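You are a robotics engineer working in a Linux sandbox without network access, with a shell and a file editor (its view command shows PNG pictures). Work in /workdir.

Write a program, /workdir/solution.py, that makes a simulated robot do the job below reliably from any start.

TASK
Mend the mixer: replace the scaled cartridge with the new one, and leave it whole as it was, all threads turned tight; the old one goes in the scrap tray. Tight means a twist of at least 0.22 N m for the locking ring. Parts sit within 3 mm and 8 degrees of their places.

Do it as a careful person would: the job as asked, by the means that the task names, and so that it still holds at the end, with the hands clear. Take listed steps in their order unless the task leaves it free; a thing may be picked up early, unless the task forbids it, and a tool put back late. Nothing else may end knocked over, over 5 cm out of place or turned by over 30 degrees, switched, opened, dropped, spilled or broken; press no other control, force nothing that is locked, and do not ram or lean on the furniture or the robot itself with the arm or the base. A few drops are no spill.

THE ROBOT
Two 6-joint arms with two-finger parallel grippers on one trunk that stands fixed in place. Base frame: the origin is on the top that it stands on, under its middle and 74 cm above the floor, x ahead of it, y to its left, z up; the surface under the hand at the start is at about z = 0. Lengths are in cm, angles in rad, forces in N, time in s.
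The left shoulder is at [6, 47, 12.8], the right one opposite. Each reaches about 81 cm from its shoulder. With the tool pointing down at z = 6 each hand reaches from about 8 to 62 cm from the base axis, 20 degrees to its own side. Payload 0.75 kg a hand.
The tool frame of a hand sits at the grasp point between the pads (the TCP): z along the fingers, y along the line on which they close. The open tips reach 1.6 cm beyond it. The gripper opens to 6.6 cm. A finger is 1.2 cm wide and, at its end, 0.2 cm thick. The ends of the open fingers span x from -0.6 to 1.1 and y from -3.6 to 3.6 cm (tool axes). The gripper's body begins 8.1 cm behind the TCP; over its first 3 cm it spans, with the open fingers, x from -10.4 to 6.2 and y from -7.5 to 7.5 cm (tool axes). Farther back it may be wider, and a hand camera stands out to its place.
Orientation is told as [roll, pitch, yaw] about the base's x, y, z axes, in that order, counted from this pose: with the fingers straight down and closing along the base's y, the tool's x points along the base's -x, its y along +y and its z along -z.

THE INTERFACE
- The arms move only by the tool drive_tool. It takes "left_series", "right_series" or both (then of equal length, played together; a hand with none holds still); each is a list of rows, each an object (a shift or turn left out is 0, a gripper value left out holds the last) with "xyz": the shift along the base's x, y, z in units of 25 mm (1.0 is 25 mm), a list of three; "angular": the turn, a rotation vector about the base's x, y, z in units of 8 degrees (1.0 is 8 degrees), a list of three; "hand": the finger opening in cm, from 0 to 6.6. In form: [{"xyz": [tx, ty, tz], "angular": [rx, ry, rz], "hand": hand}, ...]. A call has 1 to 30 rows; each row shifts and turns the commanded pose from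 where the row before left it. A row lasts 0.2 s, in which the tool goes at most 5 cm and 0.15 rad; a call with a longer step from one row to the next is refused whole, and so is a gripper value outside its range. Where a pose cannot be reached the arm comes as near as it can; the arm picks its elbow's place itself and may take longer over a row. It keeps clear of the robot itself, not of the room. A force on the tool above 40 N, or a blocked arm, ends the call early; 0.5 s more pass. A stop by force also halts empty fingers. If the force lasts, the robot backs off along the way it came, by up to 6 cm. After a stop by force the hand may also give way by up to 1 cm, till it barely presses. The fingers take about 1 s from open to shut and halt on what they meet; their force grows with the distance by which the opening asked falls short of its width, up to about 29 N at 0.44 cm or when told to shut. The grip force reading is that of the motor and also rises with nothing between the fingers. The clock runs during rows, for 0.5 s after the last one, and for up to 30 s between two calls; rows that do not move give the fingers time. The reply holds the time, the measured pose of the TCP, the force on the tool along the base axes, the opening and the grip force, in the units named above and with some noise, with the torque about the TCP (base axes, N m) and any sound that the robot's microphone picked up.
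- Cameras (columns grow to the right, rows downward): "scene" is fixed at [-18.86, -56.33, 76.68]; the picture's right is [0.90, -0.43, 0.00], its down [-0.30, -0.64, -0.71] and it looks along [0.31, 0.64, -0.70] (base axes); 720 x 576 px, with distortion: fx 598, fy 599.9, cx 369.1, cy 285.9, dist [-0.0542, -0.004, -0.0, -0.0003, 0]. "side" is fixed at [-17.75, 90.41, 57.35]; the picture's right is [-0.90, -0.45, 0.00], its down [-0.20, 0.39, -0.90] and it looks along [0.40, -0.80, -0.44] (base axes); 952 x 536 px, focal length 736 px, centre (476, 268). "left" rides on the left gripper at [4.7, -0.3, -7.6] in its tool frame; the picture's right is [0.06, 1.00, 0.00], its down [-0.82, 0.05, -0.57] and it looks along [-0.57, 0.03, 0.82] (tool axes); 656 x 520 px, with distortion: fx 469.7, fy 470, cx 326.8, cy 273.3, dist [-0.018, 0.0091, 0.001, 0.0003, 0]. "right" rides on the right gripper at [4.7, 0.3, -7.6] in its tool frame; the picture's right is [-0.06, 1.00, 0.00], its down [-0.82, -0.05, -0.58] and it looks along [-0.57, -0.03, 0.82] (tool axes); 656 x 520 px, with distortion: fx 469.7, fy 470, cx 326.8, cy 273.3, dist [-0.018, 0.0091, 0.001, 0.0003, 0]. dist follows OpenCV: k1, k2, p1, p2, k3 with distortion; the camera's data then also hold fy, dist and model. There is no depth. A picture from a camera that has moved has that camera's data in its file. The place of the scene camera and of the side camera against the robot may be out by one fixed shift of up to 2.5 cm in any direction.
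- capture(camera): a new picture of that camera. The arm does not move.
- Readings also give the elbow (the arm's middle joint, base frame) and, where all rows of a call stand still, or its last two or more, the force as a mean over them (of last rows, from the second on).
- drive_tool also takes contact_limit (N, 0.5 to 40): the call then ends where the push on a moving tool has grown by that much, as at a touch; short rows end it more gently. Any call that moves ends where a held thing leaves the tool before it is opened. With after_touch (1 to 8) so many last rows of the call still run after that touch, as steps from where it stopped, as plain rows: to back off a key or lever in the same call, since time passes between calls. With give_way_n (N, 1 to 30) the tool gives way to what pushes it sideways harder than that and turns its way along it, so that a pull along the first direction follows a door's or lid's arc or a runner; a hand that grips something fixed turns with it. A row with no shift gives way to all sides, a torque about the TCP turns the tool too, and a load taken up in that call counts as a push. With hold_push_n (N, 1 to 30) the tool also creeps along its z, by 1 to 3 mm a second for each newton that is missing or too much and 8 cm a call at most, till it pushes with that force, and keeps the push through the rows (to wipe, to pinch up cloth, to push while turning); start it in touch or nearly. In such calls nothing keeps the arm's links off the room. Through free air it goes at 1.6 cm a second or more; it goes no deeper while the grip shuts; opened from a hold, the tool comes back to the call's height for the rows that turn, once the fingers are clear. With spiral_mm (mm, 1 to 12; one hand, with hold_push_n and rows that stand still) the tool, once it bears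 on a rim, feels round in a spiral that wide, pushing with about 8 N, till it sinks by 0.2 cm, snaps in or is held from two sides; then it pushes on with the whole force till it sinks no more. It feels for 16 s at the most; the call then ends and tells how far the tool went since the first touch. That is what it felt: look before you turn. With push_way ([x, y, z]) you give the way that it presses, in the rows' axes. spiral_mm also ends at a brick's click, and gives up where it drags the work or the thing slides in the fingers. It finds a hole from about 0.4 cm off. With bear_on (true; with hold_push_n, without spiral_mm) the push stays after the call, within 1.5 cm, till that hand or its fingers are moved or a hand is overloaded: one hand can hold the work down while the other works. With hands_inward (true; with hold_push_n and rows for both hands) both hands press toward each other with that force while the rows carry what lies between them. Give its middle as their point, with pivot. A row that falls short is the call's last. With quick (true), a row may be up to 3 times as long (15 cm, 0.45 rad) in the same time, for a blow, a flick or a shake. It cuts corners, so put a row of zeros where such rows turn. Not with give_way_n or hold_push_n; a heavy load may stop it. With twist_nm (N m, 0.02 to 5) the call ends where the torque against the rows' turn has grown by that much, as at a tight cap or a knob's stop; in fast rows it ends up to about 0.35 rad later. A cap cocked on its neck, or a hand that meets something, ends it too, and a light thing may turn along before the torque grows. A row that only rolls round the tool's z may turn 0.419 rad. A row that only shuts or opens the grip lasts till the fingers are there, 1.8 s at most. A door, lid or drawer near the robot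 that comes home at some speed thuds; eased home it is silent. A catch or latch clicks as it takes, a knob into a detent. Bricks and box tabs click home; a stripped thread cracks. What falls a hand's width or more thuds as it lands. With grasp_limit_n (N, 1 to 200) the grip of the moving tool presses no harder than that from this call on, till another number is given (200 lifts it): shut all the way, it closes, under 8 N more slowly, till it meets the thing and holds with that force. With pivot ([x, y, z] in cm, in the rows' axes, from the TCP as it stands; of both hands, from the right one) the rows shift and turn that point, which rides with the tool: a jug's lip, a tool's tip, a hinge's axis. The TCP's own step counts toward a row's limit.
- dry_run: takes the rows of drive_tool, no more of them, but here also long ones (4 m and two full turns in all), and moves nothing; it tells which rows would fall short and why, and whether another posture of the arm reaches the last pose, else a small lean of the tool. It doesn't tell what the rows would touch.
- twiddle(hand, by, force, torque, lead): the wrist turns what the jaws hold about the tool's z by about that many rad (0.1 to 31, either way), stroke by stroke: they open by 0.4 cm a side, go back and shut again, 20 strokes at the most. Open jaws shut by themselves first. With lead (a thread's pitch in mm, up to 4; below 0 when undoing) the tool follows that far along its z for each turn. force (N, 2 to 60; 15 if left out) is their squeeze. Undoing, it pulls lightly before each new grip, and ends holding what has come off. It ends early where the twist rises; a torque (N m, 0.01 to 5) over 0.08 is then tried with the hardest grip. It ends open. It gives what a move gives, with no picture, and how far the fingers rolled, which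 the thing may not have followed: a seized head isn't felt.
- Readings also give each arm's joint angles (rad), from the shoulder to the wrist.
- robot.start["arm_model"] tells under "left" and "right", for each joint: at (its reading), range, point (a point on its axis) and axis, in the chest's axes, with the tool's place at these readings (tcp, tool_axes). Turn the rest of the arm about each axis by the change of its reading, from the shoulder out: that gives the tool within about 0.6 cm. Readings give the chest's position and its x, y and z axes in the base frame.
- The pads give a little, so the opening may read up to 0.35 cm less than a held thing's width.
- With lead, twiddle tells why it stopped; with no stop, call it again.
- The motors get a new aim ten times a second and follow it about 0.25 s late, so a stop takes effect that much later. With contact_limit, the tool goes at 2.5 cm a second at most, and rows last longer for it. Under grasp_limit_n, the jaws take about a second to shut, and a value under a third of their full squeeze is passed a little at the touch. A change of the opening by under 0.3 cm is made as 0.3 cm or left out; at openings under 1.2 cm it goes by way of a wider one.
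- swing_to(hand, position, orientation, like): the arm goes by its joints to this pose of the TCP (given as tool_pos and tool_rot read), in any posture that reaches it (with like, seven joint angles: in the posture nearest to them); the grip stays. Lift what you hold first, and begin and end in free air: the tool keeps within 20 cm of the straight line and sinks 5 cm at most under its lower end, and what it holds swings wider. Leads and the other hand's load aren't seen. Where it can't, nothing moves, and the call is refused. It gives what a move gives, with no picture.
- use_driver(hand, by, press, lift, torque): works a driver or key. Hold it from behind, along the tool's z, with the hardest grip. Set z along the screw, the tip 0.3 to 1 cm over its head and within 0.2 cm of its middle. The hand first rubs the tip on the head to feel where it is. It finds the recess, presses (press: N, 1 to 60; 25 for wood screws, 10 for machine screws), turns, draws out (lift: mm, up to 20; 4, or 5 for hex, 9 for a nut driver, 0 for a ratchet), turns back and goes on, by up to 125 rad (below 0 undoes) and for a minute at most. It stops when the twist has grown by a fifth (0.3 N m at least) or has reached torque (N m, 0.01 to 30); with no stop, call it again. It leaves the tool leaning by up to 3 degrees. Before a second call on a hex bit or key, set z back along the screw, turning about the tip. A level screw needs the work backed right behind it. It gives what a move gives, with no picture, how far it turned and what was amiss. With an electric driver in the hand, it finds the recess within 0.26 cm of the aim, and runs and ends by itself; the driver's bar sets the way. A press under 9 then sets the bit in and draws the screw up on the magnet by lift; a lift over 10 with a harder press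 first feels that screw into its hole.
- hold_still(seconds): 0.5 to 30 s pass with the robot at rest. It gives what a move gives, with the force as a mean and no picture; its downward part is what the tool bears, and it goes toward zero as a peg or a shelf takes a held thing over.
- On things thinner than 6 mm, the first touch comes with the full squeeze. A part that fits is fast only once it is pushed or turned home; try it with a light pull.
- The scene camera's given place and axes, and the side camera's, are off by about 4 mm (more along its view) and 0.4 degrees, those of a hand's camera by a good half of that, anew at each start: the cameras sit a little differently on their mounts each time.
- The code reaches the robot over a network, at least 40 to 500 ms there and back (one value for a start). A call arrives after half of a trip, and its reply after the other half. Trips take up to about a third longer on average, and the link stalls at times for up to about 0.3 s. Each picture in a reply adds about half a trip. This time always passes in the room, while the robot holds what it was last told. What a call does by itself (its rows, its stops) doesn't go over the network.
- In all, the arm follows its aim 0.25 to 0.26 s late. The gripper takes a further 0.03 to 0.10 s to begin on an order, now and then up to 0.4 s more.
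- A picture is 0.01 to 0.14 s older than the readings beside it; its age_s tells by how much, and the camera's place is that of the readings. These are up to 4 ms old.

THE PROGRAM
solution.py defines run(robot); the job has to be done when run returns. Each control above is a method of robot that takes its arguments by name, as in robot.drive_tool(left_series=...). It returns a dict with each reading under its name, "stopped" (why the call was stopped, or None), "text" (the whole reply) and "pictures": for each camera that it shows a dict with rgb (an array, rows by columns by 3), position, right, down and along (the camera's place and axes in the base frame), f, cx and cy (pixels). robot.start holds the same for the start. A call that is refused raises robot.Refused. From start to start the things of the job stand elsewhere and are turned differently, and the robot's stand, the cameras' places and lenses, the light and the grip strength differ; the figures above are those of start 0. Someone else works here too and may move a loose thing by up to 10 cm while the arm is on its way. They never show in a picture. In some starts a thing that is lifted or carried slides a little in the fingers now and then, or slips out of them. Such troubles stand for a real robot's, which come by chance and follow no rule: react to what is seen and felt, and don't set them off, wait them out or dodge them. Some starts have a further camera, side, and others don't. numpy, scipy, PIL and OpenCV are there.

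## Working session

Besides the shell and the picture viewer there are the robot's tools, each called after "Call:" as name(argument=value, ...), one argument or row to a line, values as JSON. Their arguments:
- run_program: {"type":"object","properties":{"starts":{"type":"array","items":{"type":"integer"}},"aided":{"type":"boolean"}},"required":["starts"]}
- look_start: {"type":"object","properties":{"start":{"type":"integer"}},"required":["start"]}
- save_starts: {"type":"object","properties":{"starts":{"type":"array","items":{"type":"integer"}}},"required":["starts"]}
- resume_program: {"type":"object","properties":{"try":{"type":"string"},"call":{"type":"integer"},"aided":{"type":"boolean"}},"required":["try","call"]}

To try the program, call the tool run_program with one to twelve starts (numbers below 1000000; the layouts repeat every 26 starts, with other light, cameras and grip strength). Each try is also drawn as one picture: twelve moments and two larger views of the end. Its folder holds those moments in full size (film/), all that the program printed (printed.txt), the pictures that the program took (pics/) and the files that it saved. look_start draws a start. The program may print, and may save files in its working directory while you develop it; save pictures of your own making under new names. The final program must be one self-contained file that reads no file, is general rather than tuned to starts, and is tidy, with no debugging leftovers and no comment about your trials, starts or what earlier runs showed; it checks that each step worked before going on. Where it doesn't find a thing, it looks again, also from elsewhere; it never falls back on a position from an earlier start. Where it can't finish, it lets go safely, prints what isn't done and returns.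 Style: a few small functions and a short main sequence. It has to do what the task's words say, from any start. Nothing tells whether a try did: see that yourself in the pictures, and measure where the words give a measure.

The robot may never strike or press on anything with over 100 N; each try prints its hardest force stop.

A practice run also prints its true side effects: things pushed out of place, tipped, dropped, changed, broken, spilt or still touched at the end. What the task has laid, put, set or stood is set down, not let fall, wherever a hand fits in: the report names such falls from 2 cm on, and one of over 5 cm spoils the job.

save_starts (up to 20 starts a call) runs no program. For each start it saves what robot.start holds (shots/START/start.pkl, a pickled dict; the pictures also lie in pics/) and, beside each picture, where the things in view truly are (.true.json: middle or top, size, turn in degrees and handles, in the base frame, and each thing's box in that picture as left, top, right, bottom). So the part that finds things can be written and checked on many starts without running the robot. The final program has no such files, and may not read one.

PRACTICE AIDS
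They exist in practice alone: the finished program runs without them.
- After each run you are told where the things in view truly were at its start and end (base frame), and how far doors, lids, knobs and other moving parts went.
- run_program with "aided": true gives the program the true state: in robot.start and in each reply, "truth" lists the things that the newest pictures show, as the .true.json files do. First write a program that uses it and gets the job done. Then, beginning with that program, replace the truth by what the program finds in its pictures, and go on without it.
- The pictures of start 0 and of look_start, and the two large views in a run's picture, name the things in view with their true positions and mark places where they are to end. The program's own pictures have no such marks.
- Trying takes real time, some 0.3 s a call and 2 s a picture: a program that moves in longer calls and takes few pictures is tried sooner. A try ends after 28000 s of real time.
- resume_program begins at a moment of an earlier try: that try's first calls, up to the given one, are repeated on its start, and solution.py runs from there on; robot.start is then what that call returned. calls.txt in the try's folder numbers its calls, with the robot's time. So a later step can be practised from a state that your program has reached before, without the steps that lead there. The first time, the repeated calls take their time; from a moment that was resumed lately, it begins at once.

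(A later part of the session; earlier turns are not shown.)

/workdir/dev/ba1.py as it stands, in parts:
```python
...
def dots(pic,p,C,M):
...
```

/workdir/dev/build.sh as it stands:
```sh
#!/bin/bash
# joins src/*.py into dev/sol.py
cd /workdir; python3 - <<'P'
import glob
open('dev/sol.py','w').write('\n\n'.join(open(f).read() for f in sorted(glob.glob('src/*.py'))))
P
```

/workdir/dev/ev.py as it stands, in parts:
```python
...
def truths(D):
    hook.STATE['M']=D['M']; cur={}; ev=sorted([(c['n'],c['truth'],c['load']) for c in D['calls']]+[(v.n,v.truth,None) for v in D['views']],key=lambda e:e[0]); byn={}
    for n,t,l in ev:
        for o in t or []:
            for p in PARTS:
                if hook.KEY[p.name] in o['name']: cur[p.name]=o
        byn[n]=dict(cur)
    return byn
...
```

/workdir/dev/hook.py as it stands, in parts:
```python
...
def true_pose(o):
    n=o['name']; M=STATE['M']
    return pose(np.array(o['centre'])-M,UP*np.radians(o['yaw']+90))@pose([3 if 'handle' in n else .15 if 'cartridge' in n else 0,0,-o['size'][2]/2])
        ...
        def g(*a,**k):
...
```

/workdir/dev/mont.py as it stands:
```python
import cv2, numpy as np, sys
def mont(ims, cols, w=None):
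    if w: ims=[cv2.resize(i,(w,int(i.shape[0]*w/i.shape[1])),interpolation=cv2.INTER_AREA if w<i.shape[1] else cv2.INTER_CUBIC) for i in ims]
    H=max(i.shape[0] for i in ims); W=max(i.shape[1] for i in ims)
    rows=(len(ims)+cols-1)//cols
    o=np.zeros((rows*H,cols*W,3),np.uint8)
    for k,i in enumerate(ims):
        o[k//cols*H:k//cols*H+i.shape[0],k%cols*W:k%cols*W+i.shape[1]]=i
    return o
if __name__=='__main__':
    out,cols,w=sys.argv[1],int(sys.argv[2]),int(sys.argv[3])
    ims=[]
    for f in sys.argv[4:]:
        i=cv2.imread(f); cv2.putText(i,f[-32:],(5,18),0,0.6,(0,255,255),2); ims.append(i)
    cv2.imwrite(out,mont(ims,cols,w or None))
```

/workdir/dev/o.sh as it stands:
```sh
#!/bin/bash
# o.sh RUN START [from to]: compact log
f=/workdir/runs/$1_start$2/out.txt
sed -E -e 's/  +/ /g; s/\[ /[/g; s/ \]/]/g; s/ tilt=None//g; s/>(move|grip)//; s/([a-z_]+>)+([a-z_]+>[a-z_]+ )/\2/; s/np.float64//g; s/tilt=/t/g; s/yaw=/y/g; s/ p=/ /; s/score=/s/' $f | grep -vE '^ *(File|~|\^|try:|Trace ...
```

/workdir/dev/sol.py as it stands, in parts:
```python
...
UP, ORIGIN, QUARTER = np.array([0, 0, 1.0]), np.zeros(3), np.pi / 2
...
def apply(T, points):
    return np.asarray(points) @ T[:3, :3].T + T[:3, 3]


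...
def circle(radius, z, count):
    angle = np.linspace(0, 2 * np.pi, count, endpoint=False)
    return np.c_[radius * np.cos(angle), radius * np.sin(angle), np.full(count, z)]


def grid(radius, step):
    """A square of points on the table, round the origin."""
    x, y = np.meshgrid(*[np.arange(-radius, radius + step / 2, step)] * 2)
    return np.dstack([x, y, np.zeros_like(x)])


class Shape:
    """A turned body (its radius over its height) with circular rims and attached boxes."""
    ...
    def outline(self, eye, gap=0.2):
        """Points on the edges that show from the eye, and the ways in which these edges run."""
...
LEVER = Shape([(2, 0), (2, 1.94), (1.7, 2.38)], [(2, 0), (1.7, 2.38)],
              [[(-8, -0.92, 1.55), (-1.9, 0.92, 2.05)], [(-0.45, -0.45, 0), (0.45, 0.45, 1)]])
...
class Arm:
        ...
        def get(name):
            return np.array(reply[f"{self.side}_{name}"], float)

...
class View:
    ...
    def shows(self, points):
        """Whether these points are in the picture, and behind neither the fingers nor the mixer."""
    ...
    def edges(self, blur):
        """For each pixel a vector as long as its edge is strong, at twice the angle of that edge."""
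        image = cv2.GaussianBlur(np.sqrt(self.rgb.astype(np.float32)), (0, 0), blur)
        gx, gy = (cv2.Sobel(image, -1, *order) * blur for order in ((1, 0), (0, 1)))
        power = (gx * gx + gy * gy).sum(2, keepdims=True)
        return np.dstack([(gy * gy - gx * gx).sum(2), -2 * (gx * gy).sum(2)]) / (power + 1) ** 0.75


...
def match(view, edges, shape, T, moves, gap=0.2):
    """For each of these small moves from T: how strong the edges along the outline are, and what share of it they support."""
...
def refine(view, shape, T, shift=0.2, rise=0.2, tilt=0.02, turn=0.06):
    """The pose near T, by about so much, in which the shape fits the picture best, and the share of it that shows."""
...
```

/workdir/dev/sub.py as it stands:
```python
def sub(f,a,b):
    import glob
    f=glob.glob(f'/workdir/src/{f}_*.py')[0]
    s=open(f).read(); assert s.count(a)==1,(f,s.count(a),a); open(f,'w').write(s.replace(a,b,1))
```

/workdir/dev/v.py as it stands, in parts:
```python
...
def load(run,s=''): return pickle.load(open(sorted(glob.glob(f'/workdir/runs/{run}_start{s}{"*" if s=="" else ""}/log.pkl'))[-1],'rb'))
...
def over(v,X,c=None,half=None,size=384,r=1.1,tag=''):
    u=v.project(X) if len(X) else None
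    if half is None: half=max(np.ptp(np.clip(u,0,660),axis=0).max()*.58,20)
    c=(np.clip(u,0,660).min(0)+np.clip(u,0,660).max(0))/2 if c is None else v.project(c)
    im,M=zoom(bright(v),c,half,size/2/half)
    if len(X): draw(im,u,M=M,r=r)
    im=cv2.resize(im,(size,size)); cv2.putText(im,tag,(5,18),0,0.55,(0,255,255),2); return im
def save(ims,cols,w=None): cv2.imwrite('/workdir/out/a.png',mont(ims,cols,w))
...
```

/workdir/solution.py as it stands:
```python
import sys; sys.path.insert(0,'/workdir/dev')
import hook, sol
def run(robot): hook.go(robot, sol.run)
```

```bash
cd /workdir; W=250 dev/o.sh 023 5 545 567; cat dev/ev.py; python3 dev/ev.py "[('023',0),('023',5),('023',7),('023',13)]" 2>&1 | tail -40
```

```text
#545 l 970 steer>push [-1.32 13.51 5.64] t[0.6 0.4] y-45 F=[1.1 -0.8 2.8] Tz=-0.07 w=5.92 
#546 l 971 steer>push [-1.34 13.56 4.8] t[0.5 0.5] y-45 F=[0.9 -1.1 3.1] Tz=-0.03 w=5.92 
#547 l 972 steer>push [-1.33 13.54 4.34] t[0.6 0.5] y-45 F=[1.4 -1. 4.] Tz=-0.05 w=5.92 
#548 l 974 steer>push [-1.3 13.51 3.73] t[0.6 0.5] y-45 F=[0.8 -1.3 3.5] Tz=-0.1 w=5.92 
#549 VIEW 71 take>reach_for 
 refine v71 [-1.31 13.55 -0.02] y-45.0 t[-0. 0.1] up=1.0 s0.83
#550 l 976 steer>push [-1.33 13.57 3.19] t[0.6 0.6] y-45 F=[1.5 -0.5 2.9] Tz=-0.06 w=5.92 
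#551 l 977 steer>push [-1.35 13.58 2.63] t[0.7 0.5] y-45 F=[1.8 -0.4 2.5] Tz=-0.07 w=5.92 
#552 l 978 steer>push [-1.31 13.52 2.22] t[0.7 0.5] y-45 F=[2.2 -1. 2.7] Tz=-0.06 w=5.92 
#553 l 980 reach_for>close_on [-1.35 13.56 2.12] t[0.5 0.5] y-45 F=[-0.7 -0.1 4.6] Tz=0.04 w=3.9 T: handle [-1.31 13.65 0.05] y-43 t0
#554 l 982 refit>take [-1.49 13.89 5.52] t[-0.1 1.8] y-45 F=[-0.6 -0.1 -5.4] Tz=0.12 w=3.9 foot=[-1.48 13.94 3.38] T: handle [-1.41 13.95 3.45] y-43 t1
#555 l 986 put_on>travel [0.18 -0.36 20.65] t[0.9 0.5] y-0 F=[0.4 -0.9 2.8] Tz=-0.11 w=3.9 foot=[0.24 -0.35 18.52] T: handle [0.3 -0.4 18.55] y2 t1
#556 VIEW 72 put_on>check_hold T: handle [0.3 -0.4 18.45] y2 t1
 refine v72 [0.53 -0.45 18.3] y0.7 t[-3.5 2.] up=1.0 s0.58
#557 l 988 descend>steer [-0.18 -0.13 19.94] t[0.2 1.2] y-1 F=[1.4 -1.4 1.7] Tz=0.08 w=3.9 foot=[0.04 -0.14 17.62] T: handle [-0.1 -0.1 17.85] y2 t0
#558 l 989 steer>push [-0.23 0.02 19.22] t[-0. 1.3] y-1 F=[0. -3.5 2.3] Tz=0.09 w=3.9 foot=[-0.02 0.01 16.9] T: handle [-0.2 0.1 17.15] y2 t1
#559 l 990 steer>push [-0.24 0.07 19.19] t[-0. 1.5] y-1 F=[0.7 -5.2 0.] Tz=0.1 w=3.9 foot=[-0.03 0.07 16.87] T: handle [-0.2 0.1 17.05] y2 t1
#560 l 991 steer>push [-0.32 0.29 19.22] t[-0.3 2.1] y-1 F=[-1.6 4. -5.] Tz=0.07 w=3.9 foot=[-0.12 0.31 16.9] T: handle [-0.3 0.4 17.15] y2 t1
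#561 l 992 settle>steer [-0.3 -0.12 19.2] t[-0.1 1.] y-1 F=[0.7 -3.5 -2.1] Tz=0.09 w=3.9 foot=[-0.09 -0.14 16.88] T: handle [-0.2 -0.05 17.15] y1 t0
#562 l 993 steer>push [-0.29 -0.12 19.22] t[-0.2 1.] y-1 F=[-0.4 -1.8 -4.6] Tz=0.05 w=3.9 foot=[-0.09 -0.14 16.9] 
#563 l 994 lower>push [-0.24 -0.11 19.28] t[-0.1 0.9] y-1 F=[0.6 -4.3 -1.8] Tz=0.07 w=3.9 foot=[-0.03 -0.14 16.97] 
#564 l 996 lower>push [-0.19 -0.23 19.3] t[0. 0.5] y-1 F=[0.4 -5.4 0.4] Tz=0.06 w=3.9 foot=[0.01 -0.27 16.98] T: handle [-0.1 -0.25 17.15] y1 t0
#565 l 997 lower>push [-0.18 -0.26 19.3] t[0. 0.4] y-1 F=[0.4 -5.4 1.4] Tz=0.08 w=3.9 foot=[0.03 -0.31 16.98] 
#566 l 998 lower>push [-0.18 -0.28 19.18] t[0. 0.2] y-1 F=[1. -5.7 2.1] Tz=0.06 w=3.9 foot=[0.03 -0.33 16.86] T: handle [-0.1 -0.25 17.05] y1 t1
#567 l 999 lower>push [-0.17 -0.21 18.9] t[0. 0.2] y-1 F=[1.7 -6.8 1.5] Tz=0.04 w=3.9 foot=[0.04 -0.26 16.58] T: handle [-0.1 -0.25 16.85] y1 t1
# close-view evaluation: refine from truth; negatives on the mixer
from v import *
import hook,collections
def truths(D):
    hook.STATE['M']=D['M']; cur={}; ev=sorted([(c['n'],c['truth'],c['load']) for c in D['calls']]+[(v.n,v.truth,None) for v in D['views']],key=lambda e:e[0]); byn={}
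    for n,t,l in ev:
        for o in t or []:
            for p in PARTS:
                if hook.KEY[p.name] in o['name']: cur[p.name]=o
        byn[n]=dict(cur)
    return byn
if __name__=='__main__':
  R=collections.defaultdict(list)
  for run,s in eval(sys.argv[1]):
    D=load(run,s); tr=truths(D); cnt=collections.Counter()
    for f in D['fits']:
        v=D['views'][f['view']]
        if not any(k in v.tag for k in('search>look_at','reach_for','check_hold','find_lug')) or 'guesses' in v.tag: continue
        ps=[p for p in PARTS if abs(p.shape.height-f['shape'].height)<.12 and p.name in tr[v.n]]
        if not ps: continue
        p=min(ps,key=lambda p:norm(hook.true_pose(tr[v.n][p.name])[:3,3]-f['T'][:3,3])); o=tr[v.n][p.name]; T=hook.true_pose(o)
        if (o.get('tilt') or 0)>4 or norm(T[:3,3]-f['T'][:3,3])>1.5: continue
        kind='hand' if 'check_hold' in v.tag else 'mixer' if T[2,3]>9 else 'table'
        cnt[p.name,kind]+=1
        if cnt[p.name,kind]>3: continue
        G=pose([.08,-.08,.1])@T
        F,sh=refine(v,p.shape,G,0.2,0.3,0.02)
        R[p.name[-7:]+p.name[0],kind].append((*(F-T)[:3,3],np.degrees(np.arccos(min(1,F[2,2]))),np.degrees(wrapped(yaw_of(F)-yaw_of(T))),sh))
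        if kind=='mixer' and cnt[p.name,kind]==1:
            for q in PARTS[:4]:
                if q.seat+q.shape.height>p.seat+p.shape.height+.1 or (q is SHROUD and p is not HANDLE and p is not SHROUD) or (q is not p and p.shape is CARTRIDGE):
                    R[q.name[-7:],'NEG'].append((0,0,0,0,0,max((lambda r:r[1]*(r[0][2,3]>q.seat-.4))(refine(v,q.shape,pose(UP*z),0.3,0.5,0.15,0.3)) for z in np.arange(q.seat,17))))
  for k in sorted(R):
    a=np.array(R[k]); print(k,len(a),*(('mean',a.mean(0)[:5],'sd',a.std(0)[:5]) if k[1]!='NEG' else ()),'share',np.sort(a[:,5])[::-1 if k[1]=='NEG' else 1][:4],np.median(a[:,5]).round(2))
('handle', 'NEG') 16 share [0.49 0.44 0.43 0.43] 0.38
('handleh', 'hand') 4 mean [0.03 0.02 0.05 1.11 1.47] sd [0.03 0.04 0.03 0.57 0.12] share [0.6  0.61 0.65 0.7 ] 0.63
('handleh', 'mixer') 8 mean [ 0.02 -0.01 -0.06  0.23 -1.38] sd [0.02 0.02 0.03 0.1  0.19] share [0.74 0.78 0.8  0.81] 0.81
('handleh', 'table') 8 mean [ 0.15 -0.02 -0.04  0.4  -1.42] sd [0.1  0.1  0.08 0.1  0.4 ] share [0.8  0.81 0.83 0.83] 0.83
('limiter', 'NEG') 8 share [0.64 0.63 0.61 0.6 ] 0.6
('limiterh', 'hand') 4 mean [ 0.03 -0.01 -0.02  1.51  0.  ] sd [0.04 0.02 0.04 0.27 0.01] share [0.83 0.87 0.88 0.88] 0.87
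('limiterh', 'mixer') 8 mean [-0.   -0.01  0.07  0.65  0.  ] sd [0.03 0.02 0.03 0.39 0.  ] share [0.86 0.87 0.87 0.87] 0.9
('limiterh', 'table') 8 mean [ 0.13  0.04 -0.    1.45  0.  ] sd [0.14 0.05 0.05 0.22 0.  ] share [1. 1. 1. 1.] 1.0
('ng ring', 'NEG') 4 share [0.66 0.53 0.51 0.51] 0.52
('ng ringl', 'hand') 4 mean [0.02 0.01 0.05 0.96 0.01] sd [0.04 0.03 0.02 0.57 0.  ] share [0.94 0.94 0.94 0.97] 0.94
('ng ringl', 'mixer') 8 mean [-0.03 -0.    0.1   1.07  0.  ] sd [0.04 0.02 0.08 0.81 0.  ] share [0.82 0.82 0.84 0.84] 0.84
('ng ringl', 'table') 8 mean [ 0.21  0.08  0.02  0.53 -0.  ] sd [0.16 0.02 0.08 0.26 0.  ] share [0.93 0.94 0.96 0.96] 0.96
('rtridgen', 'hand') 6 mean [ 0.05 -0.06 -0.15  1.69  0.34] sd [0.08 0.05 0.08 0.82 1.52] share [0.78 0.8  0.83 0.86] 0.84
('rtridgen', 'table') 12 mean [-0.03 -0.03  0.14  0.71  0.37] sd [0.12 0.08 0.12 0.26 0.94] share [0.84 0.85 0.86 0.88] 0.9
('rtridges', 'mixer') 8 mean [ 0.18 -0.03  0.04  1.25  0.1 ] sd [0.04 0.02 0.02 0.17 1.11] share [0.89 0.91 0.91 0.92] 0.92
('rtridges', 'table') 6 mean [ 0.04 -0.18 -0.08  1.21 -0.16] sd [0.16 0.11 0.07 0.73 0.76] share [0.87 0.88 0.89 0.89] 0.89
('shroud', 'NEG') 12 share [0.68 0.66 0.64 0.63] 0.54
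('shrouds', 'hand') 4 mean [-0.01 -0.    0.14  1.51 -0.01] sd [0.03 0.02 0.06 0.49 0.01] share [0.91 0.92 0.93 0.93] 0.92
('shrouds', 'mixer') 8 mean [ 0.03 -0.   -0.05  1.04  0.  ] sd [0.08 0.03 0.12 0.79 0.  ] share [0.72 0.74 0.75 0.76] 0.76
('shrouds', 'table') 8 mean [ 0.07 -0.02  0.06  0.2  -0.  ] sd [0.11 0.09 0.09 0.1  0.  ] share [0.82 0.82 0.82 0.84] 0.84
```

```bash
cd /workdir; python3 - <<'P'
import sys; sys.path.insert(0,'dev')
from v import *
import hook, ev
ims=[]
for s in (0,5):
    D=load('023',s); tr=ev.truths(D)
    for f in D['fits']:
        v=D['views'][f['view']]
        if abs(f['shape'].height-2.38)<.01 and ('reach_for' in v.tag or 'check' in v.tag or 'closely' in v.tag) and len(ims)<(6 if s==0 else 12):
            T=f['T']; X=apply(T,LEVER.outline(apply(inv(T),v.eye))[0]); X=X[v.shows(X)]
            if s==0 and f['view']>30 or s==5 and f['view']>30: ims.append(over(v,X,size=400,tag=f"{s}:{f['view']} {v.tag[-12:]} {f['score']:.2f}",r=0.8))
save(ims,4)
P
```

```text
(no output)
```

View /workdir/out/a.png

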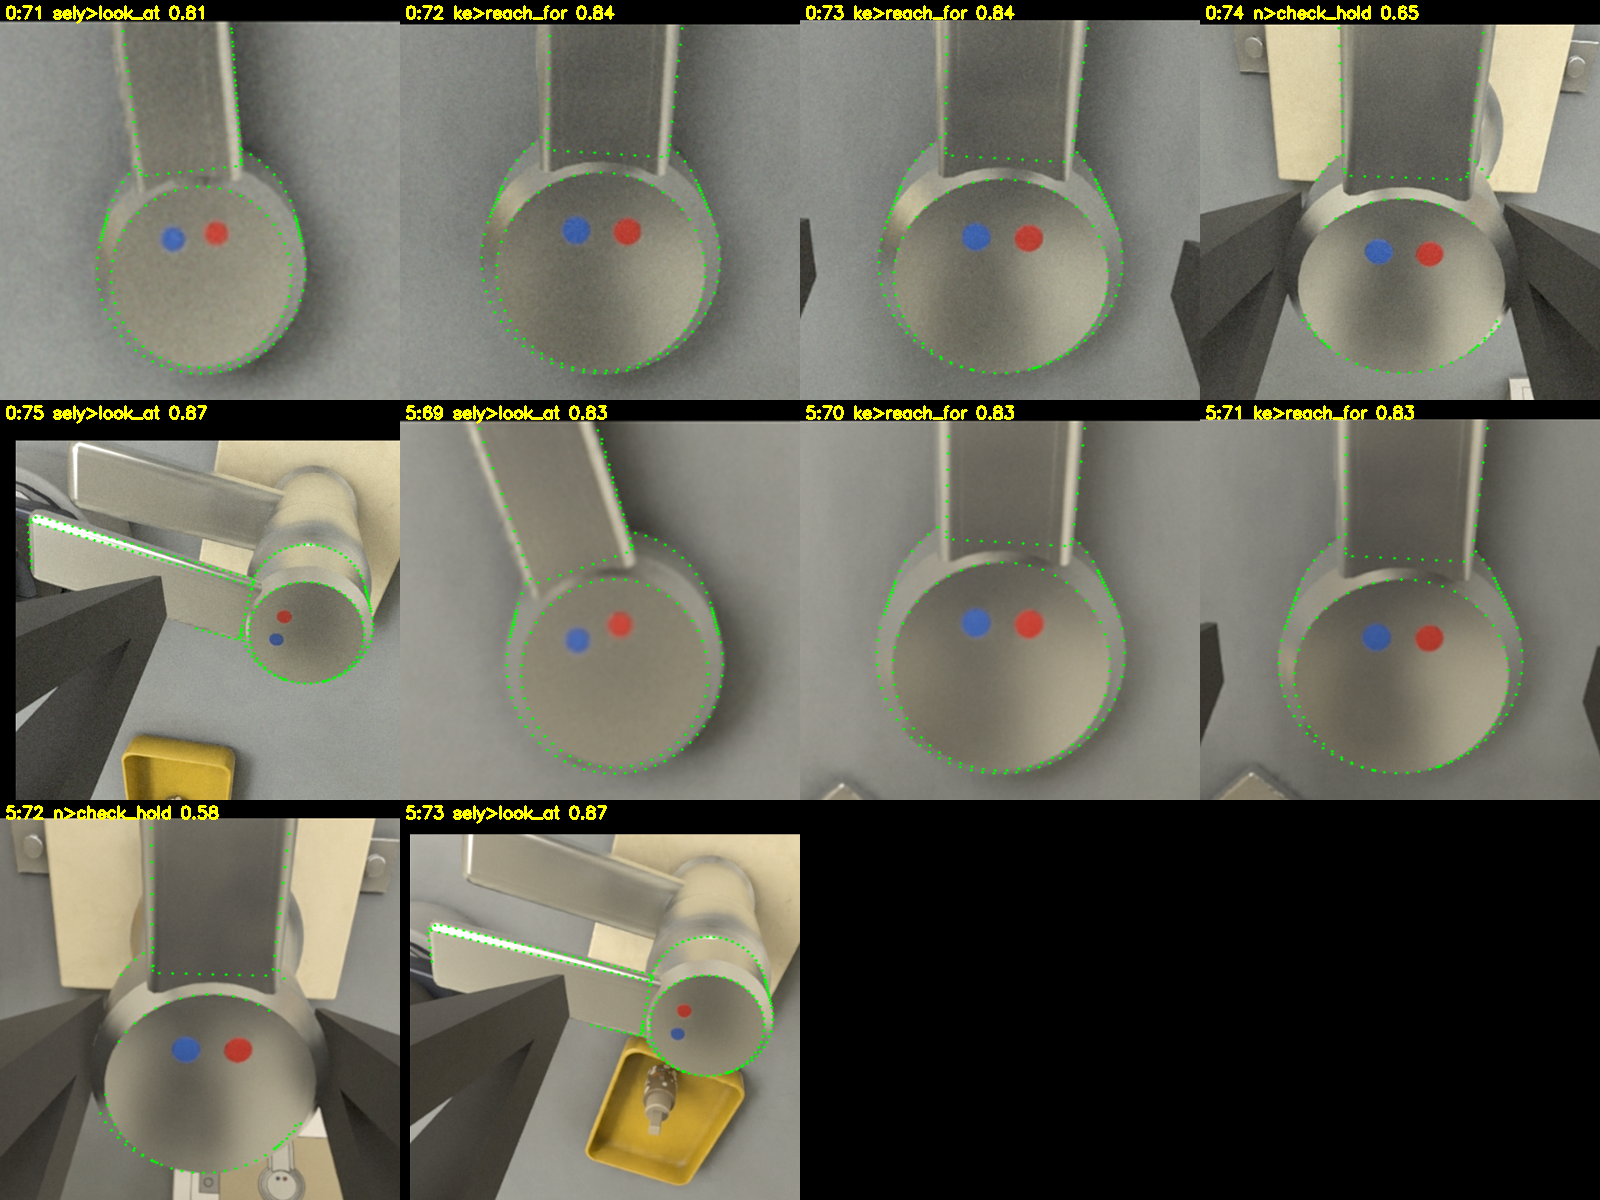

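```bash
cd /workdir; cat dev/fitshape.py; cat dev/sub.py; python3 - <<'P'
import sys; sys.path.insert(0,'dev')
from v import *
D=load('023',0)
for o in D['views'][-3].truth: print(o)
P
```

```text
from ev import *
def cases(name,runs,nmax=3):
    out=[]
    for run,s in runs:
        D=load(run,s); tr=truths(D); cnt=collections.Counter(); seen=set()
        for f in D['fits']:
            v=D['views'][f['view']]
            if v.i in seen or not any(k in v.tag for k in('search>look_at','reach_for','check_hold','refit')) or 'guesses' in v.tag: continue
            for p in PARTS:
                if name in p.name and p.name in tr[v.n] and abs(p.shape.height-f['shape'].height)<.12:
                    o=tr[v.n][p.name]; T=hook.true_pose(o)
                    if (o.get('tilt') or 0)>3 or norm(T[:3,3]-f['T'][:3,3])>1 or T[2,3]<9 or not v.shows(apply(T,p.shape.middle+UP*p.shape.height/2)[None])[0]: continue
                    k=(p.name,'check' in v.tag); cnt[k]+=1
                    if cnt[k]<=nmax: v.E=v.edges(1.2); out.append([v,T]); seen.add(v.i)
    return out
def fit(name,make,x,runs=[('022',s) for s in (0,5,7,13)]+[('015',13),('015',7)]):
    C=cases(name,runs); x=np.array(x,float); g=np.zeros((25,6)); g[:,:2]=grid(.03,.015).reshape(-1,3)[:,:2]
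    def score(x): sh=make(*x); return np.mean([match(v,v.E,sh,T,g,.1)[0].max() for v,T in C])
    for it in range(3):
        for c in C: c[1]=refine(c[0],make(*x),c[1],.1,.001,.01)[0]
        for k in range(len(x)):
            d=np.array([-.04,-.02,0,.02,.04])/(1+it/2); s=[score(x+np.eye(len(x))[k]*e) for e in d]; p=np.polyfit(d,s,2)
            x[k]+=np.clip(-p[1]/2/p[0],d[0],d[-1]) if p[0]<0 else d[np.argmax(s)]
    print(name,len(C),x.round(3).tolist(),score(x),flush=True)
if sys.argv[1]=='a':
  fit('locking',lambda r,z,rt,ri,h: Shape([(r,0),(r,z),(rt,h)],[(r,0),(rt,h),(ri,h)]),[1.95,2.68,1.85,.97,2.8])
else:
  fit('shroud',lambda r,z1,r2,r3,ri,h: Shape([(r,0),(r,z1),(r2,3.55),(r3,4),(1.53,h)],[(ri,h),(r,0),(2.15,0)]),[2.3,3.1,2.2,1.92,1.43,4.42])
def sub(f,a,b):
    import glob
    f=glob.glob(f'/workdir/src/{f}_*.py')[0]
    s=open(f).read(); assert s.count(a)==1,(f,s.count(a),a); open(f,'w').write(s.replace(a,b,1))
{'name': 'new cartridge', 'centre': [15.8, 7.0, 13.5], 'size': [2.5, 2.8, 6.6], 'yaw': -86.0, 'tilt': 0, 'foot_top_z': [10.2, 16.8]}
{'name': 'locking ring', 'centre': [16.0, 7.0, 12.6], 'size': [3.9, 3.9, 2.8], 'yaw': 151.0, 'tilt': 0, 'foot_top_z': [11.2, 14.0]}
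{'name': 'mixer shroud', 'centre': [16.0, 7.0, 13.0], 'size': [4.6, 4.6, 4.4], 'yaw': -91.0, 'tilt': 0, 'foot_top_z': [10.8, 15.2]}
{'name': 'mixer handle', 'centre': [25.5, 19.7, 1.2], 'size': [4.0, 10.0, 2.3], 'yaw': -133.0, 'tilt': 0, 'foot_top_z': [0.0, 2.3]}
{'name': 'scaled cartridge', 'centre': [11.2, -26.3, 3.7], 'size': [2.5, 2.8, 6.6], 'yaw': -14.0, 'tilt': 0, 'foot_top_z': [0.4, 7.0]}
{'name': 'scrap', 'top': [11.6, -23.1, 0.4], 'size': [12.4, 9.4], 'yaw': 97.0}
{'name': 'mixer leaflet', 'centre': [46.0, 37.6, 13.3], 'size': [42.0, 19.3, 26.5], 'yaw': -86.0, 'tilt': 0, 'foot_top_z': [0.0, 26.5]}
{'name': 'scrap tray', 'centre': [11.6, -23.1, 1.4], 'size': [13.0, 10.0, 2.8], 'yaw': 97.0, 'tilt': 0, 'foot_top_z': [0.0, 2.8]}
{'name': 'marker pen', 'centre': [49.0, -26.0, 0.9], 'size': [13.5, 2.0, 1.8], 'yaw': -15.0, 'tilt': 0, 'foot_top_z': [0.0, 1.8]}
```

```bash
cd /workdir; python3 - <<'P'
import sys; sys.path.insert(0,'dev')
from sub import sub
sub('a','''    """A turned body (its radius over its height) with circular rims and attached boxes."""

    def __init__(self, profile, rims, boxes=()):
        self.profile, self.rims, self.boxes = np.array(profile, float), rims, np.array(boxes, float)
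''','''    """A turned body (its radius over its height) with circular rims, attached boxes and round dots."""

    def __init__(self, profile, rims, boxes=(), dots=()):
        self.profile, self.rims, self.boxes, self.dots = np.array(profile, float), rims, np.array(boxes, float), dots
''')
sub('a','''        lines = [(ring, np.cross(UP, ring)) for ring in rings]
''','''        lines = [(ring, np.cross(UP, ring)) for ring in rings]
        dot = circle(0.21, 0, int(1.6 / gap))
        lines += [(centre + dot, np.cross(UP, dot)) for centre in self.dots]
''')
P
dev/build.sh; cat > dev/fitlever.py <<'P'
from ev import *
def cases(runs):
    out=[]
    for run,s in runs:
        D=load(run,s); tr=truths(D); seen=set()
        for f in D['fits']:
            v=D['views'][f['view']]
            if v.i in seen or abs(f['shape'].height-2.38)>.1: continue
            o=tr[v.n]['handle']; T=hook.true_pose(o); seen.add(v.i)
            if (o.get('tilt') or 0)>3 or norm(T[:3,3]-f['T'][:3,3])>1 or T[2,3]<9: continue
            v.E=v.edges(1.2); out.append([v,T])
    return out
make=lambda zc,rt,w,z1,z2,wi,z3,dx,dy,xi: Shape([(2,0),(2,zc),(rt,2.3)],[(2,0),(2,zc),(rt,2.3)],[[(-8,-w,z1),(-1.7,w,z2)],[(-8+(w-wi),-wi,z1+.1),(xi,wi,z3)],[(-0.45,-0.45,0),(0.45,0.45,1)]],np.array([[dx,dy,2.31],[dx,-dy,2.31]]))
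C=cases([('023',s) for s in (0,5,7,13)]); x=np.array([1.9,1.7,1.0,1.55,1.9,.85,2.05,-.78,.4,-1.6]); g=np.zeros((25,6)); g[:,:2]=grid(.02,.01).reshape(-1,3)[:,:2]
def score(x): sh=make(*x); return np.mean([match(v,v.E,sh,T,g,.1)[0].max() for v,T in C])
for it in range(4):
    for c in C: c[1]=refine(c[0],make(*x),c[1],.1,.001,.004,.02)[0]
    for k in range(len(x)):
        d=np.array([-.06,-.03,0,.03,.06])/(1+it/2); s=[score(x+np.eye(len(x))[k]*e) for e in d]; p=np.polyfit(d,s,2)
        x[k]+=np.clip(-p[1]/2/p[0],d[0],d[-1]) if p[0]<0 else d[np.argmax(s)]
    print(len(C),x.round(3).tolist(),score(x),flush=True)
sh=make(*x); ims=[]
for v,T in C[:10]:
    X=apply(T,sh.outline(apply(inv(T),v.eye))[0]); ims.append(over(v,X[v.shows(X)],size=400,r=.8))
save(ims[1:9],4)
P
cd dev; time python3 fitlever.py
```

```text
20 [1.894, 1.701, 0.984, 1.558, 1.96, 0.865, 2.048, -0.803, 0.401, -1.66] 2.0425803224402337
20 [1.854, 1.707, 0.985, 1.563, 1.96, 0.862, 2.073, -0.812, 0.402, -1.671] 2.0804118829156732
20 [1.853, 1.71, 0.988, 1.566, 1.965, 0.862, 2.082, -0.814, 0.402, -1.672] 2.0894434927580674
20 [1.863, 1.71, 0.99, 1.577, 1.975, 0.863, 2.087, -0.814, 0.402, -1.674] 2.0961101470181775
real	1m47.583s
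user	1m47.972s
sys	0m0.456s
```

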